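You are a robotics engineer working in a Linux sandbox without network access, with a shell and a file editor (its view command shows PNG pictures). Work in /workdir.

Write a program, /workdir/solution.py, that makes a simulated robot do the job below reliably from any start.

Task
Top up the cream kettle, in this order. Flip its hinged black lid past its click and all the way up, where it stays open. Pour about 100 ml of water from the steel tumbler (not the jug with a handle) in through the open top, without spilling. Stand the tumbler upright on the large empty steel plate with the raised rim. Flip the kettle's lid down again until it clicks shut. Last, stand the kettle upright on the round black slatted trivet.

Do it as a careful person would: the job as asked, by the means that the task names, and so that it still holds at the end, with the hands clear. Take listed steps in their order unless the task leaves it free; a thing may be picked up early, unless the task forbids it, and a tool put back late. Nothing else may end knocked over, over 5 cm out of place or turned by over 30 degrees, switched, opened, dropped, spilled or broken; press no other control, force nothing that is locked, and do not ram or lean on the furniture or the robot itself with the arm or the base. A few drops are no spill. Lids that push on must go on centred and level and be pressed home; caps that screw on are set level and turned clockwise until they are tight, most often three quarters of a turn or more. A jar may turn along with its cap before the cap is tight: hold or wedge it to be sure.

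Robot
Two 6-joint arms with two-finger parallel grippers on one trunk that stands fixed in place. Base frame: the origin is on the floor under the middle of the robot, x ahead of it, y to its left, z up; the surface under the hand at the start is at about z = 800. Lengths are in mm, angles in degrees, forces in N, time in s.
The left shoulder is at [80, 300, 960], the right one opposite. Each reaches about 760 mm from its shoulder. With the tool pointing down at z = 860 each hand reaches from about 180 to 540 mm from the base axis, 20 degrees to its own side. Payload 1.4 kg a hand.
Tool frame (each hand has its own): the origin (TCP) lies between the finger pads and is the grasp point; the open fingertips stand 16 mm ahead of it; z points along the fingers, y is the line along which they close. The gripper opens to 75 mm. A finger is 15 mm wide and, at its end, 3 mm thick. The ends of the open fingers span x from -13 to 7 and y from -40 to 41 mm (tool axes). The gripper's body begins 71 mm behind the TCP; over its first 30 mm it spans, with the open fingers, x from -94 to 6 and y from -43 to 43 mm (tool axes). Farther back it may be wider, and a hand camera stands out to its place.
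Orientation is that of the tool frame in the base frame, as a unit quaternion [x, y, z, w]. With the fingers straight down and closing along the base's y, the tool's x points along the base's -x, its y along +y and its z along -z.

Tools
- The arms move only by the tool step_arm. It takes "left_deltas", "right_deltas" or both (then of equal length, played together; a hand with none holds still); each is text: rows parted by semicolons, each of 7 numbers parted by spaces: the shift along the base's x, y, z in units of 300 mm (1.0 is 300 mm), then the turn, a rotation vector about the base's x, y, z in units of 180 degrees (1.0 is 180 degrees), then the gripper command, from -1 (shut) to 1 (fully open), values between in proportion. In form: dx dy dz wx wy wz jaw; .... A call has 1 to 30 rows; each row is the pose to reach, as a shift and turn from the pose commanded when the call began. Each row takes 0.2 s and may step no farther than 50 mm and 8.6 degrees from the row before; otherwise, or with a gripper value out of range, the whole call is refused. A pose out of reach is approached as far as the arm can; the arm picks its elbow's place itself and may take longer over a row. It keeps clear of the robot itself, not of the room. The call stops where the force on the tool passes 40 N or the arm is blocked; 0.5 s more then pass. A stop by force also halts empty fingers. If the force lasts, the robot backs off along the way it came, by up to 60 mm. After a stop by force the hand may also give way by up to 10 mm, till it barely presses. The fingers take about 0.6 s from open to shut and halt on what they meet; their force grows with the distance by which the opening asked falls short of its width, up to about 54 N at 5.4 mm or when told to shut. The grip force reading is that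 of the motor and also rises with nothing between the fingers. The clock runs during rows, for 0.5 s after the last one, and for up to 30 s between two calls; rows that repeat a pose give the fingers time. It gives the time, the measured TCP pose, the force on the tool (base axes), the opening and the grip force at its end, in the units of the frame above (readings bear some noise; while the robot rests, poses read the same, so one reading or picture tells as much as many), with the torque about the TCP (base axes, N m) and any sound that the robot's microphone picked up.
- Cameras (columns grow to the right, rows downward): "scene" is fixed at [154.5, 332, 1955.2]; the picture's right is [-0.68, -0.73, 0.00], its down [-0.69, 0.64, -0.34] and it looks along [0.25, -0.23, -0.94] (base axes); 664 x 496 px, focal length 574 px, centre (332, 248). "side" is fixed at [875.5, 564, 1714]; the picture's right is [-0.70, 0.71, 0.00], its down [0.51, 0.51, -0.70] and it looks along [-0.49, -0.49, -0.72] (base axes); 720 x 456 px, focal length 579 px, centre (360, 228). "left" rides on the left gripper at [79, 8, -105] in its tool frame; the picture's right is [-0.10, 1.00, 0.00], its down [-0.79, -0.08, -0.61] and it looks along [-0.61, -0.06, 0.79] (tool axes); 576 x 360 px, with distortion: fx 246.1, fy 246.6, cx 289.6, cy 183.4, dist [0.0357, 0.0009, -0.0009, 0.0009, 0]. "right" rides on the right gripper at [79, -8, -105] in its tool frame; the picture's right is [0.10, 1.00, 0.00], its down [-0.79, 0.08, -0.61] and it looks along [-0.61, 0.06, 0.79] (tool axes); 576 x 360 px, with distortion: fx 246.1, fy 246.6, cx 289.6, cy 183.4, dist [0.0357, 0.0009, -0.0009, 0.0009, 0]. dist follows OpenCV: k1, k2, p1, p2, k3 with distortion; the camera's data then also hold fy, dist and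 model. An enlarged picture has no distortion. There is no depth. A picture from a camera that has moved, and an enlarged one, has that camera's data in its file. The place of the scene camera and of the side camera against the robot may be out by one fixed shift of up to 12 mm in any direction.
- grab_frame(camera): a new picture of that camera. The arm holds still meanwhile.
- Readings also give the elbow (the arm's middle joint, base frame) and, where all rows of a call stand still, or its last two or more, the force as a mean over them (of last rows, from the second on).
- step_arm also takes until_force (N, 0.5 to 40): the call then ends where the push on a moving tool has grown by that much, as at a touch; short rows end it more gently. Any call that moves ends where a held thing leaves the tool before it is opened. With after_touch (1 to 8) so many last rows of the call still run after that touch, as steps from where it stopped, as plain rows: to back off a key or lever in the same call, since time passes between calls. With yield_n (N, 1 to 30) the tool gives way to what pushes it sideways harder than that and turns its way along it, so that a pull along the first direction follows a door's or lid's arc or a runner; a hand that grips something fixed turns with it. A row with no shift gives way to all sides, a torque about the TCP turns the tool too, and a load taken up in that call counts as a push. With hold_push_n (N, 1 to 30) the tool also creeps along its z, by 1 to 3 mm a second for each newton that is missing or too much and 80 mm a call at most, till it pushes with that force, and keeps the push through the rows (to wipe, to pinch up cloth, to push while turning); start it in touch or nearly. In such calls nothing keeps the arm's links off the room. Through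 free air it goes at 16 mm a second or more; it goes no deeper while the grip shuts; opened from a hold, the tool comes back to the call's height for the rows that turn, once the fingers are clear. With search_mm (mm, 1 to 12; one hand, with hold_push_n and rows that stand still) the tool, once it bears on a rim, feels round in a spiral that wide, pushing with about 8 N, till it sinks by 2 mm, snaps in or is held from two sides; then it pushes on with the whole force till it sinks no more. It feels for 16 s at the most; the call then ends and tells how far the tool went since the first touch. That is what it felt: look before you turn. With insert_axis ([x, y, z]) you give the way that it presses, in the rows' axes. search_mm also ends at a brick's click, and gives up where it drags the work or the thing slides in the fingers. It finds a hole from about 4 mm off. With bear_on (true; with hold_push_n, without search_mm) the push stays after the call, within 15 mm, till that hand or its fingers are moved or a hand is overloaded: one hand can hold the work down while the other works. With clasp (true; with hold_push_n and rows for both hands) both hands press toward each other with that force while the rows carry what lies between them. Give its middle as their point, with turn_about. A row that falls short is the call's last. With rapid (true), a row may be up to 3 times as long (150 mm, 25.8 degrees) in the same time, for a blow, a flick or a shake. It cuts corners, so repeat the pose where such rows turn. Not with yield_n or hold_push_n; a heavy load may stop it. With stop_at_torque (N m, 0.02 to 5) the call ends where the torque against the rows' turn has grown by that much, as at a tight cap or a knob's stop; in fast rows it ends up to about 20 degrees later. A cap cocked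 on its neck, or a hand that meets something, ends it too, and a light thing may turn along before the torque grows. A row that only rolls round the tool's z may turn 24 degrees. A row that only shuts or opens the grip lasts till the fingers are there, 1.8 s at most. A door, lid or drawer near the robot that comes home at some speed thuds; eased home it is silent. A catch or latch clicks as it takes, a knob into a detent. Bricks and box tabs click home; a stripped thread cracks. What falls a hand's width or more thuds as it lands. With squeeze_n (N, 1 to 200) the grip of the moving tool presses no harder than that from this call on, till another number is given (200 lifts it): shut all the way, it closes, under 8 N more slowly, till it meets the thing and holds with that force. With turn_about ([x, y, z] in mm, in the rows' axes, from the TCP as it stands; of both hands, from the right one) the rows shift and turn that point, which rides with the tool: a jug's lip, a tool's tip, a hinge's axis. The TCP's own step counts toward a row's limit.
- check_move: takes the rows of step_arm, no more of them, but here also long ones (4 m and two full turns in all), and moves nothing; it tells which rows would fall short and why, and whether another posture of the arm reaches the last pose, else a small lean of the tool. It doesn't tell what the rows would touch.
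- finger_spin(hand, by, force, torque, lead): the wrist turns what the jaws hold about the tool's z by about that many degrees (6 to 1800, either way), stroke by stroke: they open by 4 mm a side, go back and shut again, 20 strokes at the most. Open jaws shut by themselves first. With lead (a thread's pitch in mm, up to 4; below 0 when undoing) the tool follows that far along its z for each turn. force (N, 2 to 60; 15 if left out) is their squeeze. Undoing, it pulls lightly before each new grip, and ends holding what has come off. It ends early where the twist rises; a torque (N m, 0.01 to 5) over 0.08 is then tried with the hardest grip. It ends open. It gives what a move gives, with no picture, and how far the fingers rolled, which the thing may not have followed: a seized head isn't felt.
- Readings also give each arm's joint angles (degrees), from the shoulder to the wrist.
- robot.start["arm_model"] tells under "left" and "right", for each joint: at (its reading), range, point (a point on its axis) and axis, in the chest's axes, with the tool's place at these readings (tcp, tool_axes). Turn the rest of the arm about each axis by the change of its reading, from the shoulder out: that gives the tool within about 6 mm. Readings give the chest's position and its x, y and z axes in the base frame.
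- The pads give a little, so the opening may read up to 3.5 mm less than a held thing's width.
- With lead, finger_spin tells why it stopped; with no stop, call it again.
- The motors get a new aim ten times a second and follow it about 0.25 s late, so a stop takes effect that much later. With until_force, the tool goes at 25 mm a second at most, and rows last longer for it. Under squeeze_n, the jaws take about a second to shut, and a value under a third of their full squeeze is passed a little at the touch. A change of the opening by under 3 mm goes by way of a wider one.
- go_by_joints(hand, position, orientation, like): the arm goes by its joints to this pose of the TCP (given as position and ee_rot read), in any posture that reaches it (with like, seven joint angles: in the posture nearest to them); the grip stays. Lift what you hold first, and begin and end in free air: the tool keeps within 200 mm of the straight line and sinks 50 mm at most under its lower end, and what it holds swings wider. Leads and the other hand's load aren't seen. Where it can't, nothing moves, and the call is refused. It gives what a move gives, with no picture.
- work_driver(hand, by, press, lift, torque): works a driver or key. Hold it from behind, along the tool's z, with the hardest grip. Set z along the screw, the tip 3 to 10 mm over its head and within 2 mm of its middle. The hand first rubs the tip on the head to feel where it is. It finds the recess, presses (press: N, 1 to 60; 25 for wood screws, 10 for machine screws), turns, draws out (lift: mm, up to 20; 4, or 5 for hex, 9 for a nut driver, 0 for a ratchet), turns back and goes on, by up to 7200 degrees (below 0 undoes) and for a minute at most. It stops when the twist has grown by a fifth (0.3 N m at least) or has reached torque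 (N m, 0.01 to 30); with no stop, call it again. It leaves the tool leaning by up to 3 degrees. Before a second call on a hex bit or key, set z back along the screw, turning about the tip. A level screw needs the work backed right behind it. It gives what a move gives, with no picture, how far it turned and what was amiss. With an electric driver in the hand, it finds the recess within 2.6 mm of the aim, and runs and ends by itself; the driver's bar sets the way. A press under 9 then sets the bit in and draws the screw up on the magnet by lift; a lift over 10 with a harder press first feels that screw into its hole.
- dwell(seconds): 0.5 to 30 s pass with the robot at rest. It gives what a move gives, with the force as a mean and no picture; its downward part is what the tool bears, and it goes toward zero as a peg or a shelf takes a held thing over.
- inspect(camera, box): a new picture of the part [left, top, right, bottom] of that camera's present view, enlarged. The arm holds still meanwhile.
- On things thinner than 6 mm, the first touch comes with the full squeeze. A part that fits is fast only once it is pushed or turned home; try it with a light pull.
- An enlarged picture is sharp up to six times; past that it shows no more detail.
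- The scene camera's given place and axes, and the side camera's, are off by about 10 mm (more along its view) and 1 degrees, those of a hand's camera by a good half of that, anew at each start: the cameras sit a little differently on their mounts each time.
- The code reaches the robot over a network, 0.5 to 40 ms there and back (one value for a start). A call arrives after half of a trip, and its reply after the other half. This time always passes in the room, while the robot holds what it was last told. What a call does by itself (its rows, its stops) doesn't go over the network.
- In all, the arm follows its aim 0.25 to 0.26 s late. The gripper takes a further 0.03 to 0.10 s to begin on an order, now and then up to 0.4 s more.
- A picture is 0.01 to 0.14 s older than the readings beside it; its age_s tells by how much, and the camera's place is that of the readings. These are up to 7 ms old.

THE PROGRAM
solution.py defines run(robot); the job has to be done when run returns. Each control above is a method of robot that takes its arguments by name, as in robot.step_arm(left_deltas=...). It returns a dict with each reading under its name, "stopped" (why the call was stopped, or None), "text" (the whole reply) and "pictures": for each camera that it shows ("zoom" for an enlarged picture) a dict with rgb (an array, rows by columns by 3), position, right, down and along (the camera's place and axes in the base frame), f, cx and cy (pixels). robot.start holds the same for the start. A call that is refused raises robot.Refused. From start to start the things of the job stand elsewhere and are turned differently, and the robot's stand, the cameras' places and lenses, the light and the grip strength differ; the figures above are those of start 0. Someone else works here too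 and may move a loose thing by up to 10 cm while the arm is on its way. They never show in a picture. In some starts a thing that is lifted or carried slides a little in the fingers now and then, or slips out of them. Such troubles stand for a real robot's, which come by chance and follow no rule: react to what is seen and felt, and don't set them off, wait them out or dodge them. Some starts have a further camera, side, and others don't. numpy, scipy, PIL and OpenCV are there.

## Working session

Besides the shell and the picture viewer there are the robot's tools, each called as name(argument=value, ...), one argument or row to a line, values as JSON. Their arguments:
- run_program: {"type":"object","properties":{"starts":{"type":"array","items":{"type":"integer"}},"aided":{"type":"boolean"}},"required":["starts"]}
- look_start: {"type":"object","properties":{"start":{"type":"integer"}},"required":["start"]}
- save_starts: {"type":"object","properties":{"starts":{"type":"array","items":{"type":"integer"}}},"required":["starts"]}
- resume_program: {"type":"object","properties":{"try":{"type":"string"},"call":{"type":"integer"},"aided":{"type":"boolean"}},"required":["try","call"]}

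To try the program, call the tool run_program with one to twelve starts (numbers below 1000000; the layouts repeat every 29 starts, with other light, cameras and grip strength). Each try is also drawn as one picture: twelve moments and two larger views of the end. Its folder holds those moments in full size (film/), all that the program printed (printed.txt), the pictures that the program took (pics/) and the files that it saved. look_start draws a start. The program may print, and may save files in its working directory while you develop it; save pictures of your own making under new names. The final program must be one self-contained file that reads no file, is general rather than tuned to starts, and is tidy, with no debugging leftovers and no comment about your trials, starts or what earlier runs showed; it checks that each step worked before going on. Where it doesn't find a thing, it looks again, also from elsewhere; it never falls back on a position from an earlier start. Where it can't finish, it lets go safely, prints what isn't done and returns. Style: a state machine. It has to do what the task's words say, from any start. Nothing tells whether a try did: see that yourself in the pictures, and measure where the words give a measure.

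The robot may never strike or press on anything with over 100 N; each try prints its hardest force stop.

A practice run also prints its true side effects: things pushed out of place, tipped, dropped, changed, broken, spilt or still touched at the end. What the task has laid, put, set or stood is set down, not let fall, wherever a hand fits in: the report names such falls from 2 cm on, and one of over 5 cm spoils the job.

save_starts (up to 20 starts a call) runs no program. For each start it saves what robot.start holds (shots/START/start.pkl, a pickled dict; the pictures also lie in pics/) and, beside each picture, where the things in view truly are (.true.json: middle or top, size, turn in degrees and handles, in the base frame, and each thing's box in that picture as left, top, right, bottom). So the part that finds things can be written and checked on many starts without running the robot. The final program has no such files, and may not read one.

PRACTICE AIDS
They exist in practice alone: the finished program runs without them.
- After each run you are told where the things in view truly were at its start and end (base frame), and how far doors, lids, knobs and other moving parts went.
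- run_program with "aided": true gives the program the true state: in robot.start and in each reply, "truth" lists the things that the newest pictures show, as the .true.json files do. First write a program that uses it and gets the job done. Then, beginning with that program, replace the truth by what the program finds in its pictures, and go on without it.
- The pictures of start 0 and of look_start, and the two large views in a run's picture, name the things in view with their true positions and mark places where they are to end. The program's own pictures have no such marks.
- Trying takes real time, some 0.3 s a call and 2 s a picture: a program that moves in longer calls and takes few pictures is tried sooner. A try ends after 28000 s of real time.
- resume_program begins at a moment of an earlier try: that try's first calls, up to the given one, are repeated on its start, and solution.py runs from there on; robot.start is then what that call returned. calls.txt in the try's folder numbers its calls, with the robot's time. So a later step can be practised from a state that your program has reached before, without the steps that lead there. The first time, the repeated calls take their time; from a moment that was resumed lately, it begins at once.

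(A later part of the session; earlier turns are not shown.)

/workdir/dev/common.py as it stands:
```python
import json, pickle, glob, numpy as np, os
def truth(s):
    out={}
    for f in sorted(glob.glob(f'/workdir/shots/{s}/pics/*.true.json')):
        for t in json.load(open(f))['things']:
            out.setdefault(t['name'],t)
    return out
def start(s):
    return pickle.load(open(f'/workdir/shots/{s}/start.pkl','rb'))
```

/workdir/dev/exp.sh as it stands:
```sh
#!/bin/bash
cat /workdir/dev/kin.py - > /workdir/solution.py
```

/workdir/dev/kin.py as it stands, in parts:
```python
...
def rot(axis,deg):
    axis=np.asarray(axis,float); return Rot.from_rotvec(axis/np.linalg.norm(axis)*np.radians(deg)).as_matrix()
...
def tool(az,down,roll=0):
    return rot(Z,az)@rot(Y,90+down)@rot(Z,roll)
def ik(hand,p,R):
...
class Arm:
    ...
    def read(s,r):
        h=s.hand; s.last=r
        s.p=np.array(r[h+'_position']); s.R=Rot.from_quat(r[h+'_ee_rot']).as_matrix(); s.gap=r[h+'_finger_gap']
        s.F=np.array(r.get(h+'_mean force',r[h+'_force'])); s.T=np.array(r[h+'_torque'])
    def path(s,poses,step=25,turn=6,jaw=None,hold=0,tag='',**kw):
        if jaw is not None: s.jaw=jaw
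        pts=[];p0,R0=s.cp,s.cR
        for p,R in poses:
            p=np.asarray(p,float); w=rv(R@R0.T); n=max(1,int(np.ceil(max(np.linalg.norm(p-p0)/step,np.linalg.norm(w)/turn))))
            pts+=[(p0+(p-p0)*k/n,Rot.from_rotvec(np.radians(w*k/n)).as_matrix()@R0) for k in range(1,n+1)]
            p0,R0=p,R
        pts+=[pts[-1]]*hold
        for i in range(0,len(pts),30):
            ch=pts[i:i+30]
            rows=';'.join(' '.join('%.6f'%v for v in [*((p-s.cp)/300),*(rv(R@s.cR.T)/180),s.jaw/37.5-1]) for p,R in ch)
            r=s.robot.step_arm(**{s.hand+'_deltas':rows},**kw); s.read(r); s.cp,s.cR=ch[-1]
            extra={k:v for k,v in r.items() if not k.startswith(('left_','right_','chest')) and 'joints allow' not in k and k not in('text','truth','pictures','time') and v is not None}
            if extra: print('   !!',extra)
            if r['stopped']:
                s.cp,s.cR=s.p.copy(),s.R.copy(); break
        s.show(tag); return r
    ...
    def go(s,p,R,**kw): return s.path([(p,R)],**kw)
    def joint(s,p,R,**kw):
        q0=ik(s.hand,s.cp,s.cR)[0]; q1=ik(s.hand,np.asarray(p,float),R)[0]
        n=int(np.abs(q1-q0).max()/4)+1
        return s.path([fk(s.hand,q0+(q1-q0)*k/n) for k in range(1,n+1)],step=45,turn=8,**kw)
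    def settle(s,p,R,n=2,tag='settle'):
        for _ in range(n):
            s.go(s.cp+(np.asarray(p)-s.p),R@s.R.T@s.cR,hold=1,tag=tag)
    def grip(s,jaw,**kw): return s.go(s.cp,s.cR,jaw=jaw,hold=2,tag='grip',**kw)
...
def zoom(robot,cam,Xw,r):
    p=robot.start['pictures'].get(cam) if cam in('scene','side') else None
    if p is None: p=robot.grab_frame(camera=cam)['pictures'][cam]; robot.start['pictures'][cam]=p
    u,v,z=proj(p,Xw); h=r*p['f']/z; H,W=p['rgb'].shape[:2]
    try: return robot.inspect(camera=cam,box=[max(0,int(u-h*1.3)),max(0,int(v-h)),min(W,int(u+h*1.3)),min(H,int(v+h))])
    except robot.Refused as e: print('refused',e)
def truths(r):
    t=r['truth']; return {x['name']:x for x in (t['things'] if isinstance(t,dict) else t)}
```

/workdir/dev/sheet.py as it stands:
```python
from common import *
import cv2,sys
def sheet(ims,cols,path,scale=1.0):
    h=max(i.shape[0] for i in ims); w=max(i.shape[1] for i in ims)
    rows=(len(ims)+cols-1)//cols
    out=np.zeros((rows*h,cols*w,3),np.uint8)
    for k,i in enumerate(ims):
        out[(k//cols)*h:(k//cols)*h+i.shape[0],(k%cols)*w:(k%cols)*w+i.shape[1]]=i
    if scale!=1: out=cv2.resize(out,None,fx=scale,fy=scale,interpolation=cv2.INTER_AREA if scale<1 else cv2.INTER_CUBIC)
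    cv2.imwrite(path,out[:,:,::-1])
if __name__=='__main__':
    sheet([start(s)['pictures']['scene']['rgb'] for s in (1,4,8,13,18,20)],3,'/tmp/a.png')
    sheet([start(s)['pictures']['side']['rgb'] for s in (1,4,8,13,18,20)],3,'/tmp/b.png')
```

run_program(
  starts=[13],
  aided=true,
)

```text
start 13: the program ran to its end; ended at 42 s after 38 calls; force stops 0; side effects: none; picture: runs/004_start13/film.png
truly, at the start (base frame, mm): kettle lid middle [502.0, -76.0, 999.0], turned to -0.0 degrees (shut 0.0, open 82.0); steel tumbler middle [431.0, 99.0, 848.0], turned 27.0 degrees; kettle middle [529.0, -69.0, 898.0], turned 15.0 degrees; rimmed steel plate middle [496.0, 416.0, 811.0], turned 90.0 degrees; trivet middle [496.0, -336.0, 809.0], turned -163.0 degrees; kettle switch middle [578.0, -156.0, 822.0], turned to -0.0 degrees (shut 0.0, open 14.0); kitchen scale tare button middle [679.0, -370.0, 819.0], slid to -0.0 (shut 0.0, open 2.0); spoon middle [682.0, 245.0, 809.0], turned -88.0 degrees; noodle saucepan middle [749.0, 332.0, 846.0], turned -87.0 degrees; kitchen scale middle [765.0, -315.0, 809.0], turned -90.0 degrees; school tiffin box lid middle [735.0, 75.0, 852.0], turned -90.0 degrees; school tiffin box middle [735.0, 75.0, 828.0], turned -90.0 degrees; fork middle [798.0, 215.0, 811.0], turned -90.0 degrees; checked dish cloth middle [764.0, -107.0, 802.0], its own corners [[660.0, -5.0, 804.0], [662.0, -211.0, 801.0], [869.0, -207.0, 801.0], [865.0, -5.0, 801.0]], 100% lying open
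truly, at the end (base frame, mm): kettle lid middle [502.0, -76.0, 999.0], turned to -0.0 degrees (shut 0.0, open 82.0); steel tumbler middle [431.0, 99.0, 848.0], turned 27.0 degrees; kettle middle [529.0, -69.0, 898.0], turned 15.0 degrees; rimmed steel plate middle [496.0, 416.0, 811.0], turned 90.0 degrees; trivet middle [496.0, -336.0, 809.0], turned -163.0 degrees; kettle switch middle [578.0, -156.0, 822.0], turned to -0.0 degrees (shut 0.0, open 14.0); kitchen scale tare button middle [679.0, -370.0, 819.0], slid to -0.0 (shut 0.0, open 2.0); noodle saucepan middle [749.0, 332.0, 846.0], turned -87.0 degrees; spoon middle [682.0, 245.0, 809.0], turned -88.0 degrees; kitchen scale middle [765.0, -315.0, 809.0], turned -90.0 degrees; school tiffin box lid middle [735.0, 75.0, 852.0], turned -90.0 degrees; fork middle [798.0, 215.0, 811.0], turned -90.0 degrees; checked dish cloth middle [764.0, -107.0, 802.0], its own corners [[660.0, -5.0, 804.0], [662.0, -211.0, 801.0], [869.0, -207.0, 801.0], [865.0, -5.0, 801.0]], 100% lying open; school tiffin box middle [735.0, 75.0, 828.0], turned -90.0 degrees; masala cup middle [855.0, 275.0, 811.0], turned -90.0 degrees
truly, parts that move: kettle lid turns from 0 (shut) to 82 (open) degrees: -0 at the start, -0 to -0 on the way, -0 at the end; kettle switch turns from 0 (shut) to 14 (open) degrees: -0 at the start, -0 to -0 on the way, -0 at the end; kitchen scale tare button slides from 0 (shut) to 2 (open) mm: -0 at the start, -0 to -0 on the way, -0 at the end
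 2.6 -3.9] er=[-0.4  0.9  0.1] F=[ 3.8  2.3 -0.2] T=[-0.05  0.05 -0.05] gap=75.1 g=0.0
settle t=14.1 l p=[ 519.4  329.8 1100.2] e=[ 1.2  2.4 -3.7] er=[-0.3  0.7  0.1] F=[ 3.   2.  -0.7] T=[-0.02  0.   -0.01] gap=75.1 g=0.1
settle t=15.0 l p=[ 519.4  329.8 1100.2] e=[ 0.6  2.2 -3.5] er=[-0.3  0.4  0.2] F=[ 2.7  2.  -0.7] T=[ 0.04  0.04 -0.03] gap=75.1 g=0.0
(array([ 24.50190709,  13.11136875, 108.90646524, -32.01783399,
        69.50190709, -30.        ]), np.float64(167.83815595528705))
pose t=20.2 l p=[ 518.6  327.7 1100.1] e=[-1.4 -2.3  0.1] er=[ 0.2 -0.4 -0. ] F=[-3.3 -2.1 -1. ] T=[ 0.04 -0.03  0.05] gap=75.1 g=0.1
settle t=21.1 l p=[ 520.5  330.4 1102.2] e=[-0.9 -1.9  2.3] er=[ 0.  -0.3  0.1] F=[-1.6 -1.1  1.3] T=[0.02 0.06 0.02] gap=75.1 g=0.1
settle t=22.0 l p=[ 520.6  330.4 1102.7] e=[-0.3 -1.5  5. ] er=[-0.  -0.4  0.2] F=[0.3 0.2 1.1] T=[-0.01  0.03  0.02] gap=75.1 g=0.0
(array([  25.44507622,   21.37678603,  111.02476376,  -42.40154978,
         70.44507622, -110.        ]), np.float64(174.93478690864202))
pose t=26.8 l p=[ 519.4  327.2 1103.7] e=[-0.6 -2.8  3.7] er=[ 0.1 -0.4 -0.2] F=[-0.7 -1.9  2.3] T=[0.   0.06 0.04] gap=75.1 g=0.1
settle t=27.7 l p=[ 519.8  331.1 1100.7] e=[-0.8 -1.7  4.4] er=[ 0.5 -0.7 -0.2] F=[-0.9 -1.7  0.2] T=[ 0.01 -0.01 -0.04] gap=75.1 g=0.1
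settle t=28.6 l p=[ 520.   331.  1100.9] e=[-0.8 -0.7  5.3] er=[ 0.4 -0.8 -0. ] F=[-0.9 -2.   1.2] T=[ 0.01 -0.03  0.01] gap=75.1 g=0.0
grip t=30.1 l p=[ 520.2  330.9 1100.5] e=[-0.6 -0.8  4.9] er=[ 0.3 -0.6 -0.1] F=[-0.8 -0.4  0.7] T=[-0.01 -0.04  0.04] gap=30.3 g=0.1
grip t=31.4 l p=[ 520.1  330.7 1099.6] e=[-0.7 -1.   4. ] er=[ 0.4 -0.4 -0.1] F=[-1.  -0.7  0.5] T=[ 0.02 -0.01  0.04] gap=0.0 g=41.3
pose t=32.2 l p=[ 520.3  329.8 1100.7] e=[ 0.3 -0.2  0.7] er=[-0.1 -0.1 -0.1] F=[-1.1  1.1  0.1] T=[ 0.   -0.06 -0.05] gap=0.0 g=41.7
settle t=33.1 l p=[ 520.   330.6 1100.7] e=[0.3 0.4 1.4] er=[-0.1 -0.1 -0.1] F=[0.5 0.3 0.2] T=[ 0.   -0.03  0.03] gap=0.0 g=41.4
pose t=37.7 l p=[ 520.   332.3 1092.8] e=[ 0.   2.3 -7.2] er=[-0.8  1.2 -0.1] F=[ 0.9  1.  -2.5] T=[-0.04  0.05 -0.02] gap=0.0 g=41.6
settle t=38.6 l p=[ 519.9  329.1 1099.2] e=[-0.1  1.4 -8. ] er=[-0.3  1.  -0.1] F=[ 3.5  2.6 -1.8] T=[ 0.02 -0.04 -0.03] gap=0.0 g=41.9
pose t=40.8 l p=[ 521.5  332.3 1097.2] e=[ 1.5  2.3 -2.8] er=[-0.4  0.6 -0. ] F=[3.6 2.7 0.5] T=[-0.06  0.08 -0.03] gap=0.0 g=41.3
settle t=41.7 l p=[ 520.   329.7 1099.1] e=[ 1.5  2.  -3.7] er=[-0.4  0.6  0.2] F=[3.4 2.8 0.4] T=[-0.09  0.03 -0.08] gap=0.0 g=41.6
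```

```bash
cd /workdir/dev; cat > view.py <<'EOF'
import sys,glob,cv2
from sheet import sheet
# view.py run pattern cols scale [indices]
run=sorted(glob.glob(f'/workdir/runs/{sys.argv[1]}*'))[-1]
fs=sorted(glob.glob(f'{run}/{sys.argv[2]}'))
if len(sys.argv)>5: fs=[fs[int(i)] for i in sys.argv[5].split(',')]
print([f.split('/')[-1] for f in fs])
sheet([cv2.imread(f)[:,:,::-1] for f in fs],int(sys.argv[3]),'/tmp/a.png',float(sys.argv[4]))
EOF
python3 view.py 004 'pics/0*.png' 3 0.9 4,5,7,9,10,11,12,14,16
```

```text
['006_zoom.png', '007_zoom.png', '013_zoom.png', '019_zoom.png', '024_zoom.png', '025_zoom.png', '026_left.png', '030_left.png', '035_zoom.png']
```

View /tmp/a.png

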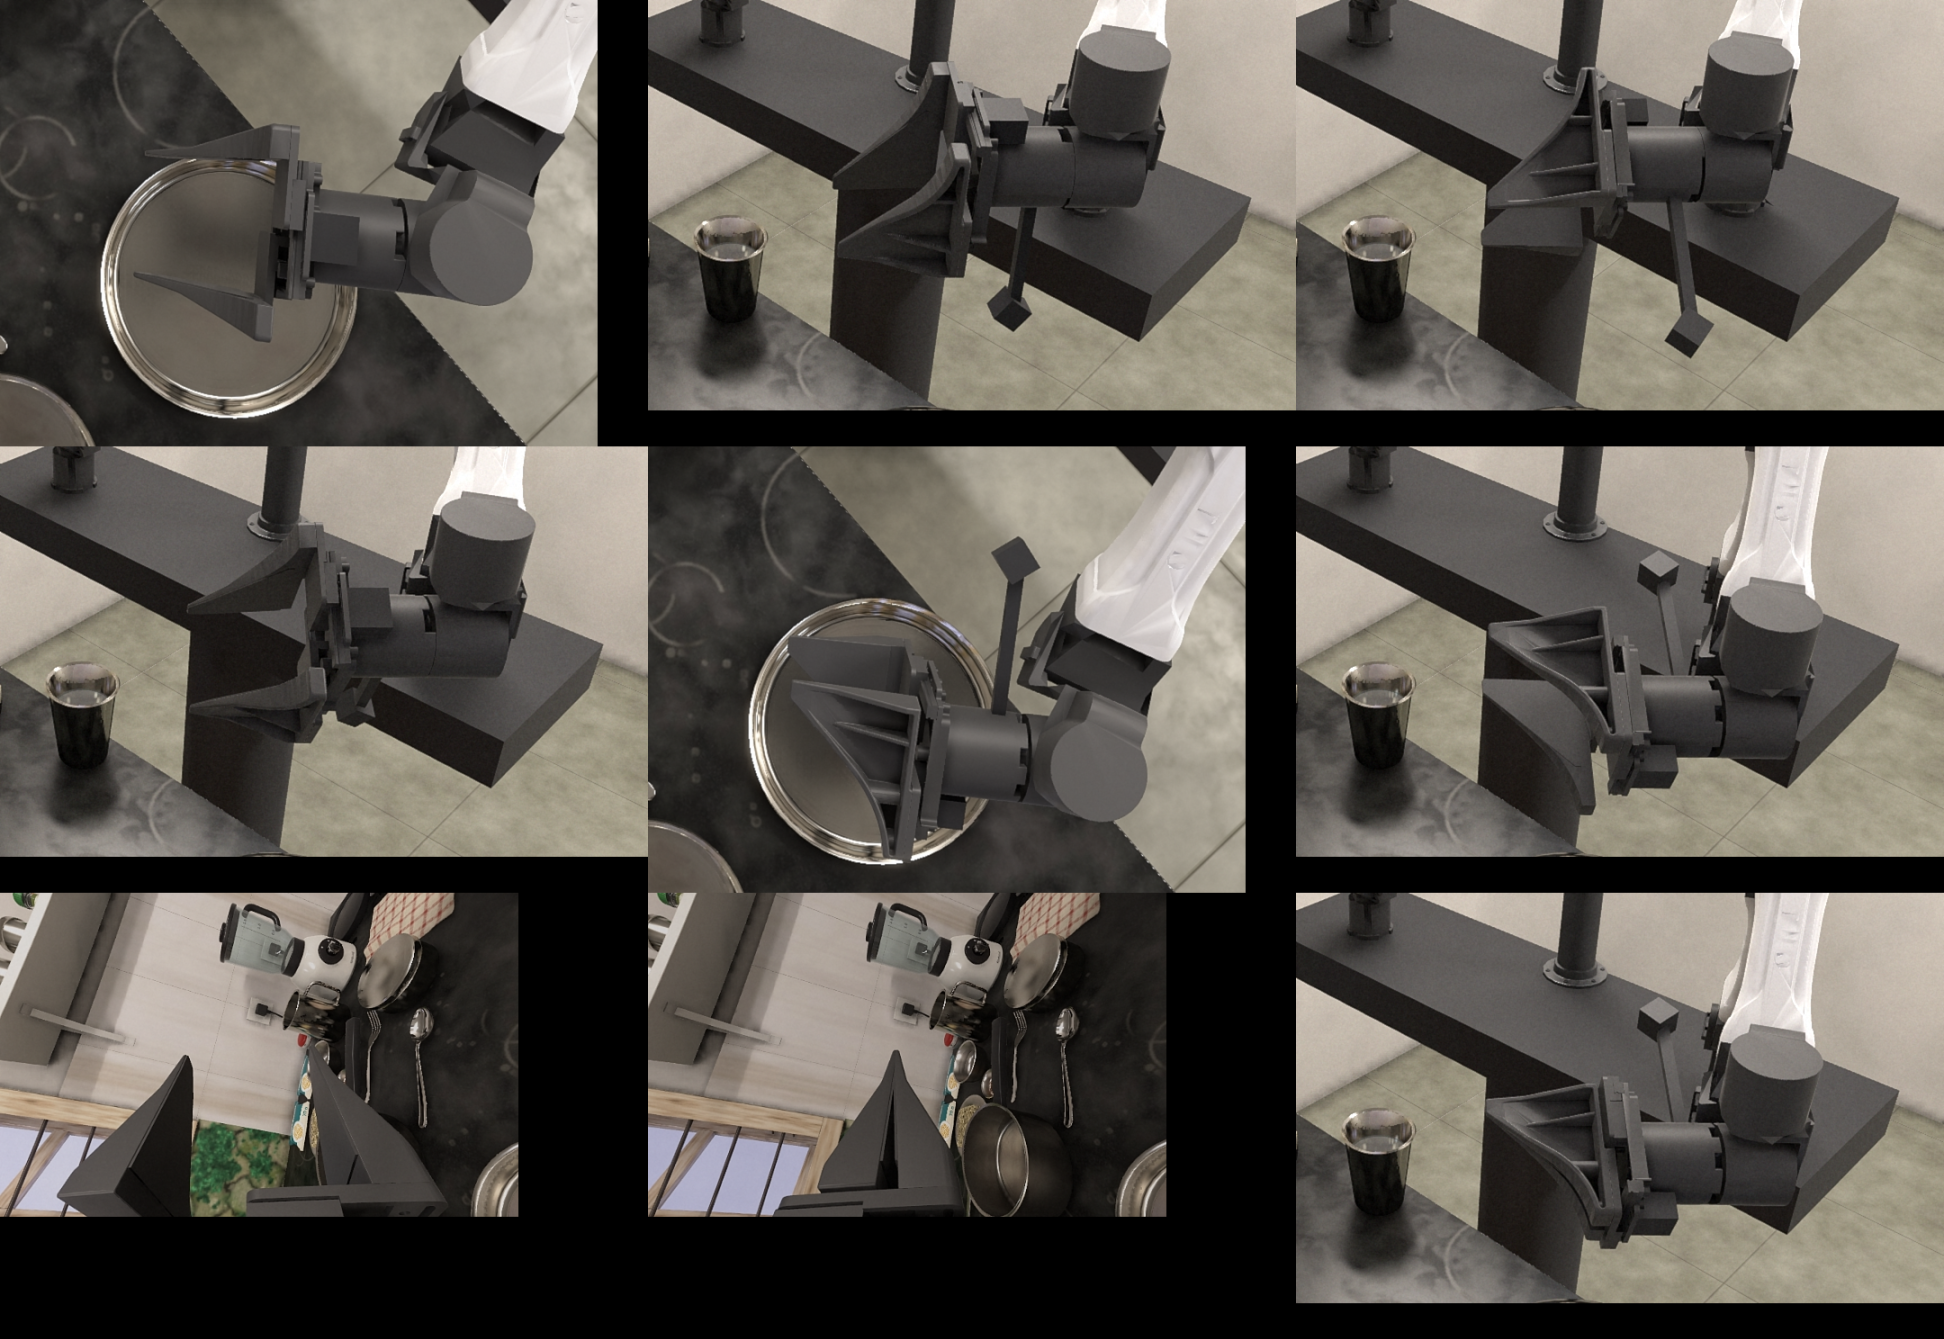

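```bash
cd /workdir/dev; cat >> kin.py <<'EOF'
import builtins
_log=open('log.txt','w') if __name__!='kin' else None
def print(*a):
    builtins.print(*a,file=_log,flush=True)
def kettle_frame(T):
    l=T['kettle lid']; k=T['kettle']
    h=np.array(k['handles'][0]); kn=np.array(l['handles'][0])
    yaw=np.degrees(np.arctan2(-l['axis'][0],l['axis'][1]))
    u=np.array([np.cos(np.radians(yaw)),np.sin(np.radians(yaw)),0])
    c=(np.array(l['pivot'])-58.5*u+h-122*u+np.array(k['centre'])-28*u)/3; c[2]=k['foot_top_z'][0]
    return c,yaw,u
def status(robot,names=('kettle lid','kettle'),r=None):
    T=truths(r or robot.grab_frame(camera='scene'))
    print('      TRUE',[{k:v for k,v in T[n].items() if k in('centre','now','yaw','tilt','foot_top_z') or k not in ('name','handles','moves','axis','pivot','shut_open','box','size')} for n in names if n in T])
    return T
EOF
./exp.sh <<'EOF'
def run(robot):
    L=Arm(robot,'left'); A=Arm(robot,'right')
    T=truths(robot.start)
    c,yaw,u=kettle_frame(T)
    piv=c+58.5*u+199*Z; knob=c-16*u+222*Z; ax=np.cross(Z,u)
    A.go(A.cp+[0,0,90],A.cR,tag='up')
    A.joint([400,-300,1100],tool(0,40),jaw=45)
    R=tool(yaw+180,40); P=knob+R[:,2]*-8+Z*2
    pre=P-R[:,2]*40+Z*30
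    print(ik('right',P,R),ik('right',pre,R))
    A.joint(pre,R); A.settle(pre,R,1)
    robot.grab_frame(camera='right')
    A.go(P,R,step=10); A.settle(P,R,2)
    robot.grab_frame(camera='right'); status(robot,r=zoom(robot,'side',knob,120))
    A.grip(0,squeeze_n=20)
    status(robot,r=zoom(robot,'side',knob,120))
    off=A.cp-knob
    for a in (4,8,12,16,20,30,45,60,75,84):
        r=A.go(piv+rot(ax,a)@(knob-piv)+off,A.cR,step=5,tag=f'a={a}')
        status(robot,r=r)
        status(robot,r=zoom(robot,'side',knob,120))
    A.grip(45)
    status(robot,r=zoom(robot,'side',knob,120))
    A.go(A.cp-R[:,2]*50,A.cR)
    status(robot,r=zoom(robot,'side',knob,120))
    zoom(robot,'scene',knob,120)
EOF
```

```text
(no output)
```

run_program(
  starts=[0],
  aided=true,
)

```text
start 0: the program ran to its end; ended at 28 s after 37 calls; force stops 0; side effects: none; picture: runs/005_start0/film.png
truly, at the start (base frame, mm): kettle lid middle [506.0, -30.0, 999.0], turned to -0.0 degrees (shut 0.0, open 82.0); steel tumbler middle [428.0, 131.0, 848.0], turned 92.0 degrees; kettle middle [478.0, -33.0, 898.0], turned -173.0 degrees; rimmed steel plate middle [440.0, 374.0, 811.0], turned 173.0 degrees; trivet middle [457.0, -292.0, 809.0], turned 58.0 degrees; kettle switch middle [443.0, 61.0, 822.0], turned to -0.0 degrees (shut 0.0, open 14.0); kitchen scale tare button middle [629.0, -370.0, 819.0], slid to -0.0 (shut 0.0, open 2.0); spoon middle [632.0, 245.0, 809.0], turned -88.0 degrees; noodle saucepan middle [699.0, 332.0, 846.0], turned -87.0 degrees; kitchen scale middle [715.0, -315.0, 809.0], turned -90.0 degrees; school tiffin box lid middle [685.0, 75.0, 852.0], turned -90.0 degrees; school tiffin box middle [685.0, 75.0, 828.0], turned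 -90.0 degrees; fork middle [748.0, 215.0, 811.0], turned -90.0 degrees; checked dish cloth middle [714.0, -107.0, 802.0], its own corners [[610.0, -5.0, 804.0], [612.0, -211.0, 801.0], [819.0, -207.0, 801.0], [815.0, -5.0, 801.0]], 100% lying open; masala cup middle [805.0, 275.0, 811.0], turned -90.0 degrees; batter pot middle [700.0, 610.0, 846.0], turned -90.0 degrees
truly, at the end (base frame, mm): kettle lid middle [457.0, -36.0, 1056.0], turned to 82.0 degrees (shut 0.0, open 82.0); steel tumbler middle [428.0, 131.0, 848.0], turned 92.0 degrees; kettle middle [478.0, -32.0, 898.0], turned -173.0 degrees; rimmed steel plate middle [440.0, 374.0, 811.0], turned 173.0 degrees; trivet middle [457.0, -292.0, 809.0], turned 58.0 degrees; kettle switch middle [442.0, 60.0, 822.0], turned to 0.0 degrees (shut 0.0, open 14.0); spoon middle [632.0, 245.0, 809.0], turned -88.0 degrees; noodle saucepan middle [699.0, 332.0, 846.0], turned -87.0 degrees; school tiffin box lid middle [685.0, 75.0, 852.0], turned -90.0 degrees; school tiffin box middle [685.0, 75.0, 828.0], turned -90.0 degrees; fork middle [748.0, 215.0, 811.0], turned -90.0 degrees; masala cup middle [805.0, 275.0, 811.0], turned -90.0 degrees; batter pot middle [700.0, 610.0, 846.0], turned -90.0 degrees
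truly, parts that move: kettle lid turns from 0 (shut) to 82 (open) degrees: -0 at the start, -0 to 82 on the way, 82 at the end; kettle switch turns from 0 (shut) to 14 (open) degrees: -0 at the start, -0 to -0 on the way, 0 at the end; kitchen scale tare button slides from 0 (shut) to 2 (open) mm: -0 at the start, -0 to -0 on the way, -0 at the end; blender speed dial turns from 0 (shut) to 120 (open) degrees: 0 at the start, 0 to 0 on the way, 0 at the end
```

```bash
cd /workdir/dev; cat ../runs/005*/log.txt; python3 view.py 005 'pics/0*.png' 4 0.65 4,5,6,7,11,14,17,18,19,20
```

```text
up t=1.3 r p=[ 395.7 -301.4  968.1] e=[ 0.3 -0.7 -6.6] er=[ 0.1  0.7 -0.1] F=[-1.7 -0.1 -2.5] T=[-0.01 -0.02 -0.03] gap=74.9 g=0.0
 t=4.0 r p=[ 400.7 -300.6 1099.1] e=[ 0.7 -0.6 -0.9] er=[ 0.1 -0.1  0. ] F=[ 2.1 -0.6  3. ] T=[0.06 0.08 0.03] gap=45.0 g=0.0
(array([36.08739138, 26.56759106, 71.49293449, 35.96222036, 22.3393436 ,
       20.17038934]), np.float64(64.10339206245362)) (array([38.18229969, 22.7698951 , 63.91975485, 47.9572851 , 23.83786804,
       21.76185985]), np.float64(48.64175611936503))
 t=6.8 r p=[ 485.3  -34.2 1086. ] e=[-0.1 -2.2  1.1] er=[ 0.4 -0.1  0.2] F=[3.1 2.3 2.3] T=[-0.09  0.07 -0.02] gap=45.0 g=0.1
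settle t=7.7 r p=[ 485.8  -32.4 1086. ] e=[ 0.2 -2.7  2.3] er=[ 0.3 -0.3  0.1] F=[-2.3 -4.5 -3.2] T=[ 0.05 -0.03  0.07] gap=45.0 g=0.1
 t=9.6 r p=[ 513.8  -27.6 1035.7] e=[-2.1  1.   6.6] er=[ 0.3 -0.6 -0.1] F=[1.9 2.7 3.6] T=[-0.04  0.08 -0.03] gap=45.0 g=0.1
settle t=10.5 r p=[ 516.4  -28.9 1028.4] e=[-1.6  0.6  5.8] er=[ 0.4 -0.7 -0.1] F=[-2.1 -0.6  1.2] T=[-0.07  0.06 -0.02] gap=45.0 g=0.1
settle t=11.4 r p=[ 516.3  -29.  1028.4] e=[-1.2  0.2  5.1] er=[ 0.5 -0.8 -0.1] F=[-0.2  1.3  2.7] T=[-0.04  0.04 -0.05] gap=45.0 g=0.1
      TRUE [{'centre': [506.0, -30.0, 999.0], 'now': -0.0}, {'centre': [478.0, -33.0, 898.0], 'yaw': -173.0, 'tilt': 0, 'foot_top_z': [800.0, 996.0]}]
grip t=14.0 r p=[ 517.7  -32.4 1025. ] e=[ 0.2 -3.2  1.7] er=[-0.6 -0.4 -0.4] F=[-2.8 -2.3 -0.2] T=[ 0.03 -0.1  -0.07] gap=23.1 g=16.7
      TRUE [{'centre': [506.0, -29.0, 999.0], 'now': -0.0}, {'centre': [478.0, -32.0, 898.0], 'yaw': -173.0, 'tilt': 0, 'foot_top_z': [800.0, 996.0]}]
a=4 t=14.9 r p=[ 517.3  -32.9 1026.8] e=[ 1.6 -3.5 -1.7] er=[-0.6 -0.2 -0.4] F=[-3.7 -2.5 -3.7] T=[-0.04 -0.12 -0.12] gap=23.1 g=16.1
      TRUE [{'centre': [506.0, -29.0, 1000.0], 'now': 1.2}, {'centre': [478.0, -32.0, 898.0], 'yaw': -173.0, 'tilt': 0, 'foot_top_z': [800.0, 996.0]}]
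      TRUE [{'centre': [506.0, -29.0, 1000.0], 'now': 1.2}, {'centre': [478.0, -32.0, 898.0], 'yaw': -173.0, 'tilt': 0, 'foot_top_z': [800.0, 996.0]}]
a=8 t=16.0 r p=[ 515.7  -32.5 1030.3] e=[ 2.1 -2.9 -3.2] er=[-0.6 -0.2 -0.4] F=[4.  2.8 1.5] T=[-0.22 -0.01 -0.12] gap=23.1 g=16.4
      TRUE [{'centre': [506.0, -29.0, 1002.0], 'now': 3.6}, {'centre': [478.0, -32.0, 898.0], 'yaw': -173.0, 'tilt': 0, 'foot_top_z': [800.0, 996.0]}]
      TRUE [{'centre': [506.0, -29.0, 1002.0], 'now': 3.6}, {'centre': [478.0, -32.0, 898.0], 'yaw': -173.0, 'tilt': 0, 'foot_top_z': [800.0, 996.0]}]
a=12 t=17.0 r p=[ 515.5  -32.5 1030.3] e=[ 4.4 -2.6 -8. ] er=[-0.5 -0.2 -0.3] F=[ 1.2 -1.5 -1.4] T=[-0.02 -0.04 -0.01] gap=23.1 g=16.1
      TRUE [{'centre': [506.0, -29.0, 1002.0], 'now': 3.6}, {'centre': [478.0, -32.0, 898.0], 'yaw': -173.0, 'tilt': 0, 'foot_top_z': [800.0, 996.0]}]
      TRUE [{'centre': [506.0, -29.0, 1002.0], 'now': 3.6}, {'centre': [478.0, -32.0, 898.0], 'yaw': -173.0, 'tilt': 0, 'foot_top_z': [800.0, 996.0]}]
a=16 t=17.9 r p=[ 514.3  -32.7 1033.4] e=[ 6.  -2.5 -9.6] er=[-0.5  0.  -0.3] F=[ 0.5 -1.3 -2.7] T=[ 0.   -0.11 -0.01] gap=23.1 g=16.0
      TRUE [{'centre': [506.0, -29.0, 1005.0], 'now': 6.0}, {'centre': [478.0, -32.0, 898.0], 'yaw': -173.0, 'tilt': 0, 'foot_top_z': [800.0, 996.0]}]
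      TRUE [{'centre': [506.0, -29.0, 1005.0], 'now': 6.0}, {'centre': [478.0, -32.0, 898.0], 'yaw': -173.0, 'tilt': 0, 'foot_top_z': [800.0, 996.0]}]
a=20 t=18.8 r p=[ 512.1  -32.9 1038.2] e=[ 6.9 -2.3 -9.2] er=[-0.5 -0.1 -0.4] F=[-0.3 -1.9 -3.2] T=[ 0.05 -0.08  0.02] gap=23.1 g=16.3
      TRUE [{'centre': [505.0, -29.0, 1009.0], 'now': 9.9}, {'centre': [478.0, -32.0, 898.0], 'yaw': -173.0, 'tilt': 0, 'foot_top_z': [800.0, 996.0]}]
      TRUE [{'centre': [505.0, -29.0, 1009.0], 'now': 9.9}, {'centre': [478.0, -32.0, 898.0], 'yaw': -173.0, 'tilt': 0, 'foot_top_z': [800.0, 996.0]}]
a=30 t=19.9 r p=[ 503.2  -34.2 1052. ] e=[ 7.1 -2.6 -5.5] er=[-0.2 -0.6 -0.6] F=[ 3.1 -0.8 -1.3] T=[-0.01 -0.09  0.01] gap=23.1 g=16.0
      TRUE [{'centre': [502.0, -30.0, 1021.0], 'now': 22.2}, {'centre': [478.0, -32.0, 898.0], 'yaw': -173.0, 'tilt': 0, 'foot_top_z': [800.0, 996.0]}]
      TRUE [{'centre': [502.0, -30.0, 1021.0], 'now': 22.2}, {'centre': [478.0, -32.0, 898.0], 'yaw': -173.0, 'tilt': 0, 'foot_top_z': [800.0, 996.0]}]
a=45 t=21.5 r p=[ 487.2  -36.6 1067.1] e=[ 7.6 -3.2 -2.2] er=[-0.4 -0.7 -0.7] F=[7.1 3.2 3.1] T=[ 0.04 -0.05  0.1 ] gap=23.1 g=16.1
      TRUE [{'centre': [494.0, -31.0, 1035.0], 'now': 38.7}, {'centre': [478.0, -32.0, 898.0], 'yaw': -173.0, 'tilt': 0, 'foot_top_z': [800.0, 996.0]}]
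      TRUE [{'centre': [494.0, -31.0, 1035.0], 'now': 38.7}, {'centre': [478.0, -32.0, 898.0], 'yaw': -173.0, 'tilt': 0, 'foot_top_z': [800.0, 996.0]}]
a=60 t=23.0 r p=[ 467.3  -39.4 1077.4] e=[ 6.7 -3.9  1.1] er=[-0.1 -0.8 -1. ] F=[6.9 6.  4.6] T=[-0.01 -0.01 -0.03] gap=23.1 g=16.3
      TRUE [{'centre': [481.0, -32.0, 1047.0], 'now': 55.7}, {'centre': [478.0, -32.0, 898.0], 'yaw': -173.0, 'tilt': 0, 'foot_top_z': [800.0, 996.0]}]
      TRUE [{'centre': [481.0, -32.0, 1047.0], 'now': 55.7}, {'centre': [478.0, -32.0, 898.0], 'yaw': -173.0, 'tilt': 0, 'foot_top_z': [800.0, 996.0]}]
a=75 t=24.5 r p=[ 447.4  -42.1 1080.7] e=[ 6.9 -4.3  2.5] er=[-0.3 -1.2 -1. ] F=[5.1 3.1 6.7] T=[-0.12  0.03  0.05] gap=23.1 g=16.4
      TRUE [{'centre': [467.0, -34.0, 1054.0], 'now': 71.1}, {'centre': [478.0, -32.0, 898.0], 'yaw': -173.0, 'tilt': 0, 'foot_top_z': [800.0, 996.0]}]
      TRUE [{'centre': [467.0, -34.0, 1054.0], 'now': 71.1}, {'centre': [478.0, -32.0, 898.0], 'yaw': -173.0, 'tilt': 0, 'foot_top_z': [800.0, 996.0]}]
a=84 t=25.7 r p=[ 434.6  -44.  1080. ] e=[ 6.2 -4.9  3.2] er=[-0.4 -1.3 -1. ] F=[4.2 1.4 3. ] T=[-0.11 -0.04  0.06] gap=23.1 g=15.8
      TRUE [{'centre': [458.0, -35.0, 1056.0], 'now': 80.6}, {'centre': [478.0, -32.0, 898.0], 'yaw': -173.0, 'tilt': 0, 'foot_top_z': [800.0, 996.0]}]
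      TRUE [{'centre': [458.0, -35.0, 1056.0], 'now': 80.6}, {'centre': [478.0, -32.0, 898.0], 'yaw': -173.0, 'tilt': 0, 'foot_top_z': [800.0, 996.0]}]
grip t=27.0 r p=[ 431.2  -40.  1077.3] e=[ 2.8 -0.9  0.5] er=[-0.4 -0.9 -0.2] F=[2.6 2.2 2.5] T=[-0.06 -0.05 -0.02] gap=45.0 g=0.0
      TRUE [{'centre': [457.0, -36.0, 1056.0], 'now': 82.0}, {'centre': [478.0, -32.0, 898.0], 'yaw': -173.0, 'tilt': 0, 'foot_top_z': [800.0, 996.0]}]
 t=27.9 r p=[ 391.8  -42.1 1101.8] e=[ 1.4  1.2 -7.2] er=[-0.4  0.4  0.3] F=[ 0.8 -1.9 -3.1] T=[0.06 0.   0.08] gap=45.0 g=0.0
      TRUE [{'centre': [457.0, -36.0, 1056.0], 'now': 82.0}, {'centre': [478.0, -32.0, 898.0], 'yaw': -173.0, 'tilt': 0, 'foot_top_z': [800.0, 996.0]}]
['006_right.png', '010_right.png', '011_zoom.png', '014_zoom.png', '022_zoom.png', '029_zoom.png', '036_zoom.png', '038_zoom.png', '040_zoom.png', '041_zoom.png']
```

View /tmp/a.png

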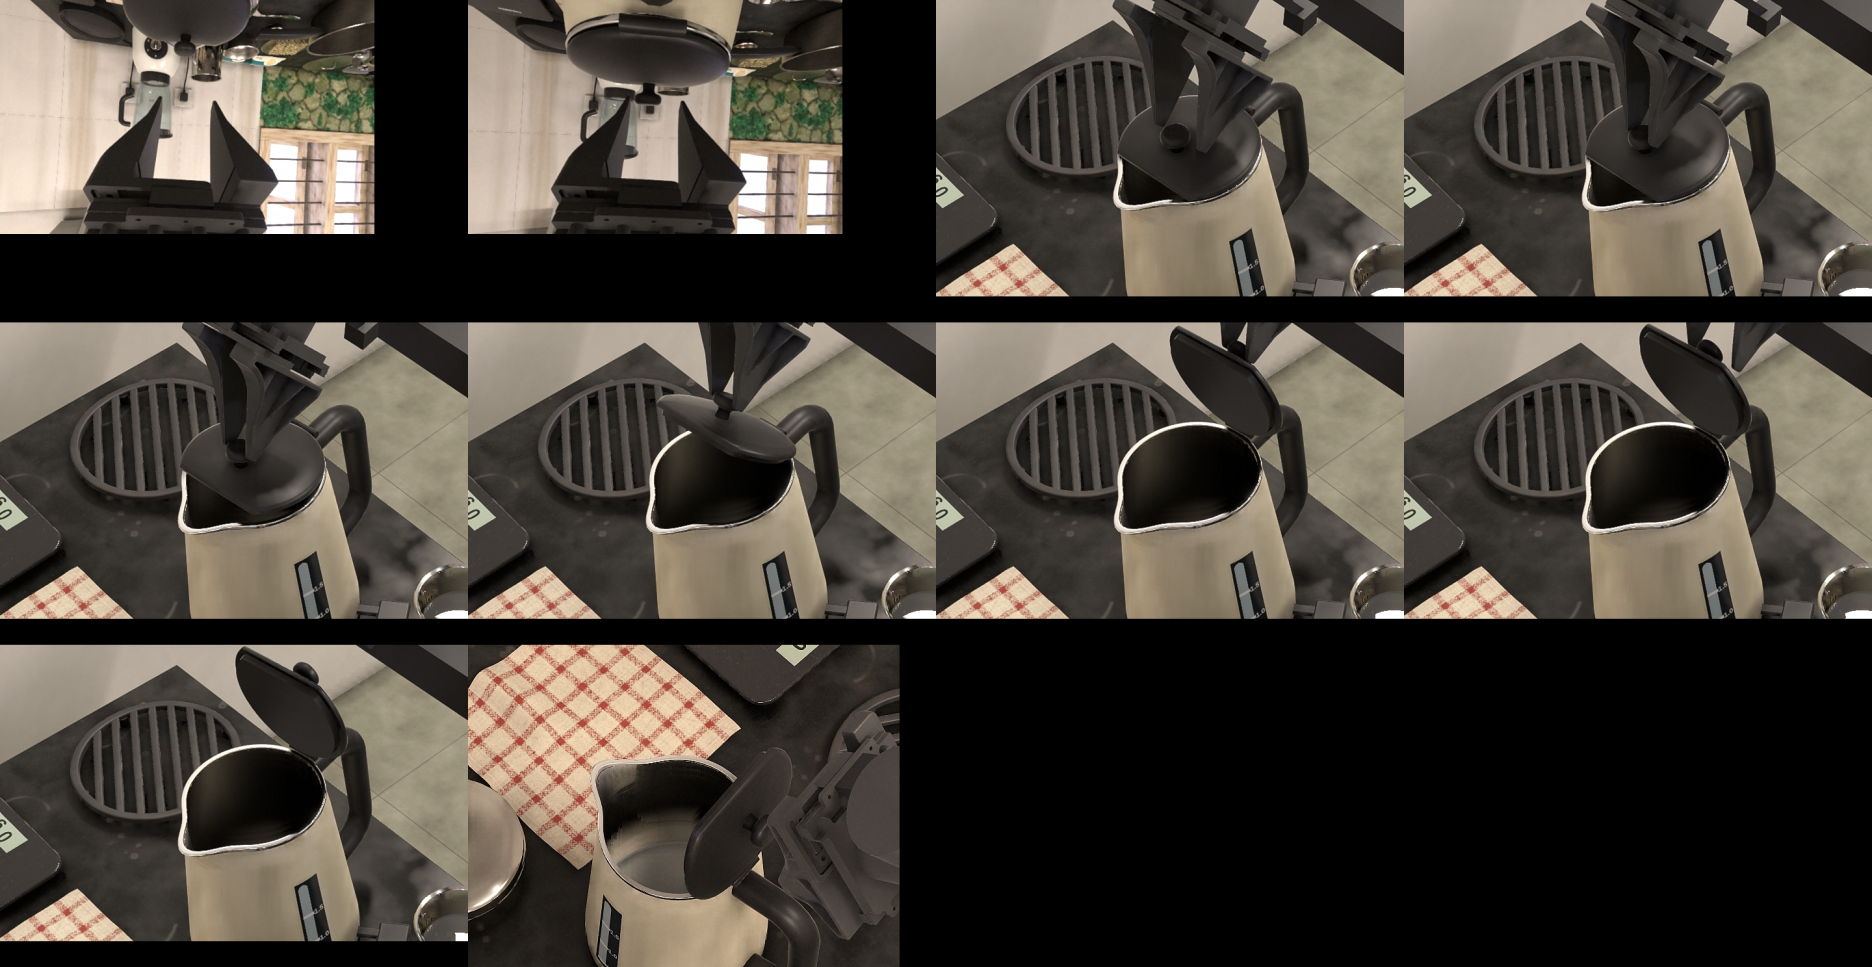

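```bash
cd /workdir/dev; python3 - <<'EOF'
s=open('kin.py').read()
s=s.replace("if not k.startswith(('left_','right_','chest')) and","if k.split('_',1)[-1] not in ('position','ee_rot','force','mean force','torque','finger_gap','gripper_force','joint angles','elbow') and not k.startswith('chest') and")
open('kin.py','w').write(s)
EOF
./exp.sh <<'EOF'
def run(robot):
    L=Arm(robot,'left'); A=Arm(robot,'right')
    T=truths(robot.start)
    c,yaw,u=kettle_frame(T)
    A.go(A.cp+[0,0,90],A.cR,tag='up')
    if yaw<0: trials=[(10,15,5,935),(10,15,30,935),(45,15,8,935)]
    else: trials=[(90,15,8,935),(90,15,25,935)]
    for phi,dn,depth,z in trials:
        c,yaw,u=kettle_frame(T)
        bar=c+125*u; bar[2]=z
        R=tool(yaw+180+phi,dn); P=bar+R[:,2]*depth; pre=bar-R[:,2]*45
        print('TRIAL',phi,dn,depth,z,ik('right',P,R)[0].round(),ik('right',pre,R)[0].round())
        A.joint(pre+Z*20,R,jaw=50); A.go(pre,R)
        A.go(P,R,step=10); A.settle(P,R,1)
        robot.grab_frame(camera='right')
        A.grip(0)
        p0=A.cp.copy()
        for dz in (15,30,50,80):
            status(robot,['kettle'],r=A.go(p0+Z*dz,A.cR,step=6,hold=3,tag=f'dz{dz}'))
        zoom(robot,'side',bar,200); robot.grab_frame(camera='right')
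        status(robot,['kettle'],r=robot.dwell(seconds=5))
        for dz in (60,30,0):
            status(robot,['kettle'],r=A.go(p0+Z*dz,A.cR,step=6,hold=3,tag=f'dz{dz}'))
        A.grip(50); T=status(robot,['kettle'])
        A.go(pre,R)
EOF
```

```text
(no output)
```

run_program(
  starts=[5,14],
  aided=true,
)

```text
start 5: the program ran to its end; ended at 61 s after 39 calls; force stops 0; side effects: none; picture: runs/006_start5/film.png
truly, at the start (base frame, mm): kettle lid middle [549.0, -128.0, 999.0], turned to -0.0 degrees (shut 0.0, open 82.0); steel tumbler middle [496.0, 65.0, 848.0], turned -20.0 degrees; kettle middle [521.0, -124.0, 898.0], turned 172.0 degrees; rimmed steel plate middle [499.0, 311.0, 811.0], turned 7.0 degrees; trivet middle [487.0, -334.0, 809.0], turned 89.0 degrees; kitchen scale tare button middle [679.0, -370.0, 819.0], slid to -0.0 (shut 0.0, open 2.0); kettle switch middle [510.0, -25.0, 822.0], turned to -0.0 degrees (shut 0.0, open 14.0); spoon middle [682.0, 245.0, 809.0], turned -88.0 degrees; noodle saucepan middle [749.0, 332.0, 846.0], turned -87.0 degrees; kitchen scale middle [765.0, -315.0, 809.0], turned -90.0 degrees; school tiffin box lid middle [735.0, 75.0, 852.0], turned -90.0 degrees; school tiffin box middle [735.0, 75.0, 828.0], turned -90.0 degrees; fork middle [798.0, 215.0, 811.0], turned -90.0 degrees; checked dish cloth middle [764.0, -107.0, 802.0], its own corners [[660.0, -5.0, 804.0], [662.0, -211.0, 801.0], [869.0, -207.0, 801.0], [865.0, -5.0, 801.0]], 100% lying open
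truly, at the end (base frame, mm): kettle lid middle [508.0, -110.0, 999.0], turned to -0.0 degrees (shut 0.0, open 82.0); steel tumbler middle [496.0, 65.0, 848.0], turned -20.0 degrees; kettle middle [482.0, -99.0, 898.0], turned 157.0 degrees; rimmed steel plate middle [499.0, 311.0, 811.0], turned 7.0 degrees; trivet middle [487.0, -334.0, 809.0], turned 89.0 degrees; kettle switch middle [498.0, 0.0, 822.0], turned to 0.0 degrees (shut 0.0, open 14.0); spoon middle [682.0, 245.0, 809.0], turned -88.0 degrees; noodle saucepan middle [749.0, 332.0, 846.0], turned -87.0 degrees; kitchen scale tare button middle [679.0, -370.0, 819.0], slid to -0.0 (shut 0.0, open 2.0); school tiffin box lid middle [735.0, 75.0, 852.0], turned -90.0 degrees; school tiffin box middle [735.0, 75.0, 828.0], turned -90.0 degrees; checked dish cloth middle [764.0, -107.0, 802.0], its own corners [[660.0, -5.0, 804.0], [662.0, -211.0, 801.0], [869.0, -207.0, 801.0], [865.0, -5.0, 801.0]], 100% lying open; fork middle [798.0, 215.0, 811.0], turned -90.0 degrees; kitchen scale middle [765.0, -315.0, 809.0], turned -90.0 degrees
truly, parts that move: kettle lid turns from 0 (shut) to 82 (open) degrees: -0 at the start, -0 to -0 on the way, -0 at the end; kitchen scale tare button slides from 0 (shut) to 2 (open) mm: -0 at the start, -0 to -0 on the way, -0 at the end; kettle switch turns from 0 (shut) to 14 (open) degrees: -0 at the start, -0 to -0 on the way, 0 at the end

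start 14: the program ran to its end; ended at 63 s after 39 calls; force stops 0; side effects: none; picture: runs/006_start14/film.png
truly, at the start (base frame, mm): kettle lid middle [522.0, -43.0, 999.0], turned to -0.0 degrees (shut 0.0, open 82.0); steel tumbler middle [458.0, 172.0, 848.0], turned 16.0 degrees; kettle middle [518.0, -15.0, 898.0], turned 100.0 degrees; rimmed steel plate middle [521.0, 369.0, 811.0], turned 93.0 degrees; trivet middle [481.0, -276.0, 809.0], turned 91.0 degrees; kitchen scale tare button middle [679.0, -320.0, 819.0], slid to -0.0 (shut 0.0, open 2.0); spoon middle [682.0, 295.0, 809.0], turned -88.0 degrees; kettle switch middle [609.0, 25.0, 822.0], turned to -0.0 degrees (shut 0.0, open 14.0); noodle saucepan middle [749.0, 382.0, 846.0], turned -87.0 degrees; kitchen scale middle [765.0, -265.0, 809.0], turned -90.0 degrees; school tiffin box lid middle [735.0, 125.0, 852.0], turned -90.0 degrees; school tiffin box middle [735.0, 125.0, 828.0], turned -90.0 degrees; fork middle [798.0, 265.0, 811.0], turned -90.0 degrees
truly, at the end (base frame, mm): kettle lid middle [550.0, 40.0, 999.0], turned to -0.0 degrees (shut 0.0, open 82.0); steel tumbler middle [453.0, 170.0, 848.0], turned 14.0 degrees; kettle middle [552.0, 68.0, 898.0], turned 87.0 degrees; rimmed steel plate middle [521.0, 369.0, 811.0], turned 93.0 degrees; trivet middle [481.0, -276.0, 809.0], turned 91.0 degrees; spoon middle [682.0, 295.0, 809.0], turned -88.0 degrees; kettle switch middle [650.0, 87.0, 822.0], turned to 0.0 degrees (shut 0.0, open 14.0); noodle saucepan middle [749.0, 382.0, 846.0], turned -87.0 degrees; school tiffin box lid middle [735.0, 125.0, 852.0], turned -90.0 degrees; school tiffin box middle [735.0, 125.0, 828.0], turned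 -90.0 degrees; fork middle [798.0, 265.0, 811.0], turned -90.0 degrees
truly, parts that move: kettle lid turns from 0 (shut) to 82 (open) degrees: -0 at the start, -0 to -0 on the way, -0 at the end; kitchen scale tare button slides from 0 (shut) to 2 (open) mm: -0 at the start, -0 to -0 on the way, -0 at the end; kettle switch turns from 0 (shut) to 14 (open) degrees: -0 at the start, -0 to -0 on the way, 0 at the end; blender speed dial turns from 0 (shut) to 120 (open) degrees: 0 at the start, 0 to 0 on the way, 0 at the end
```

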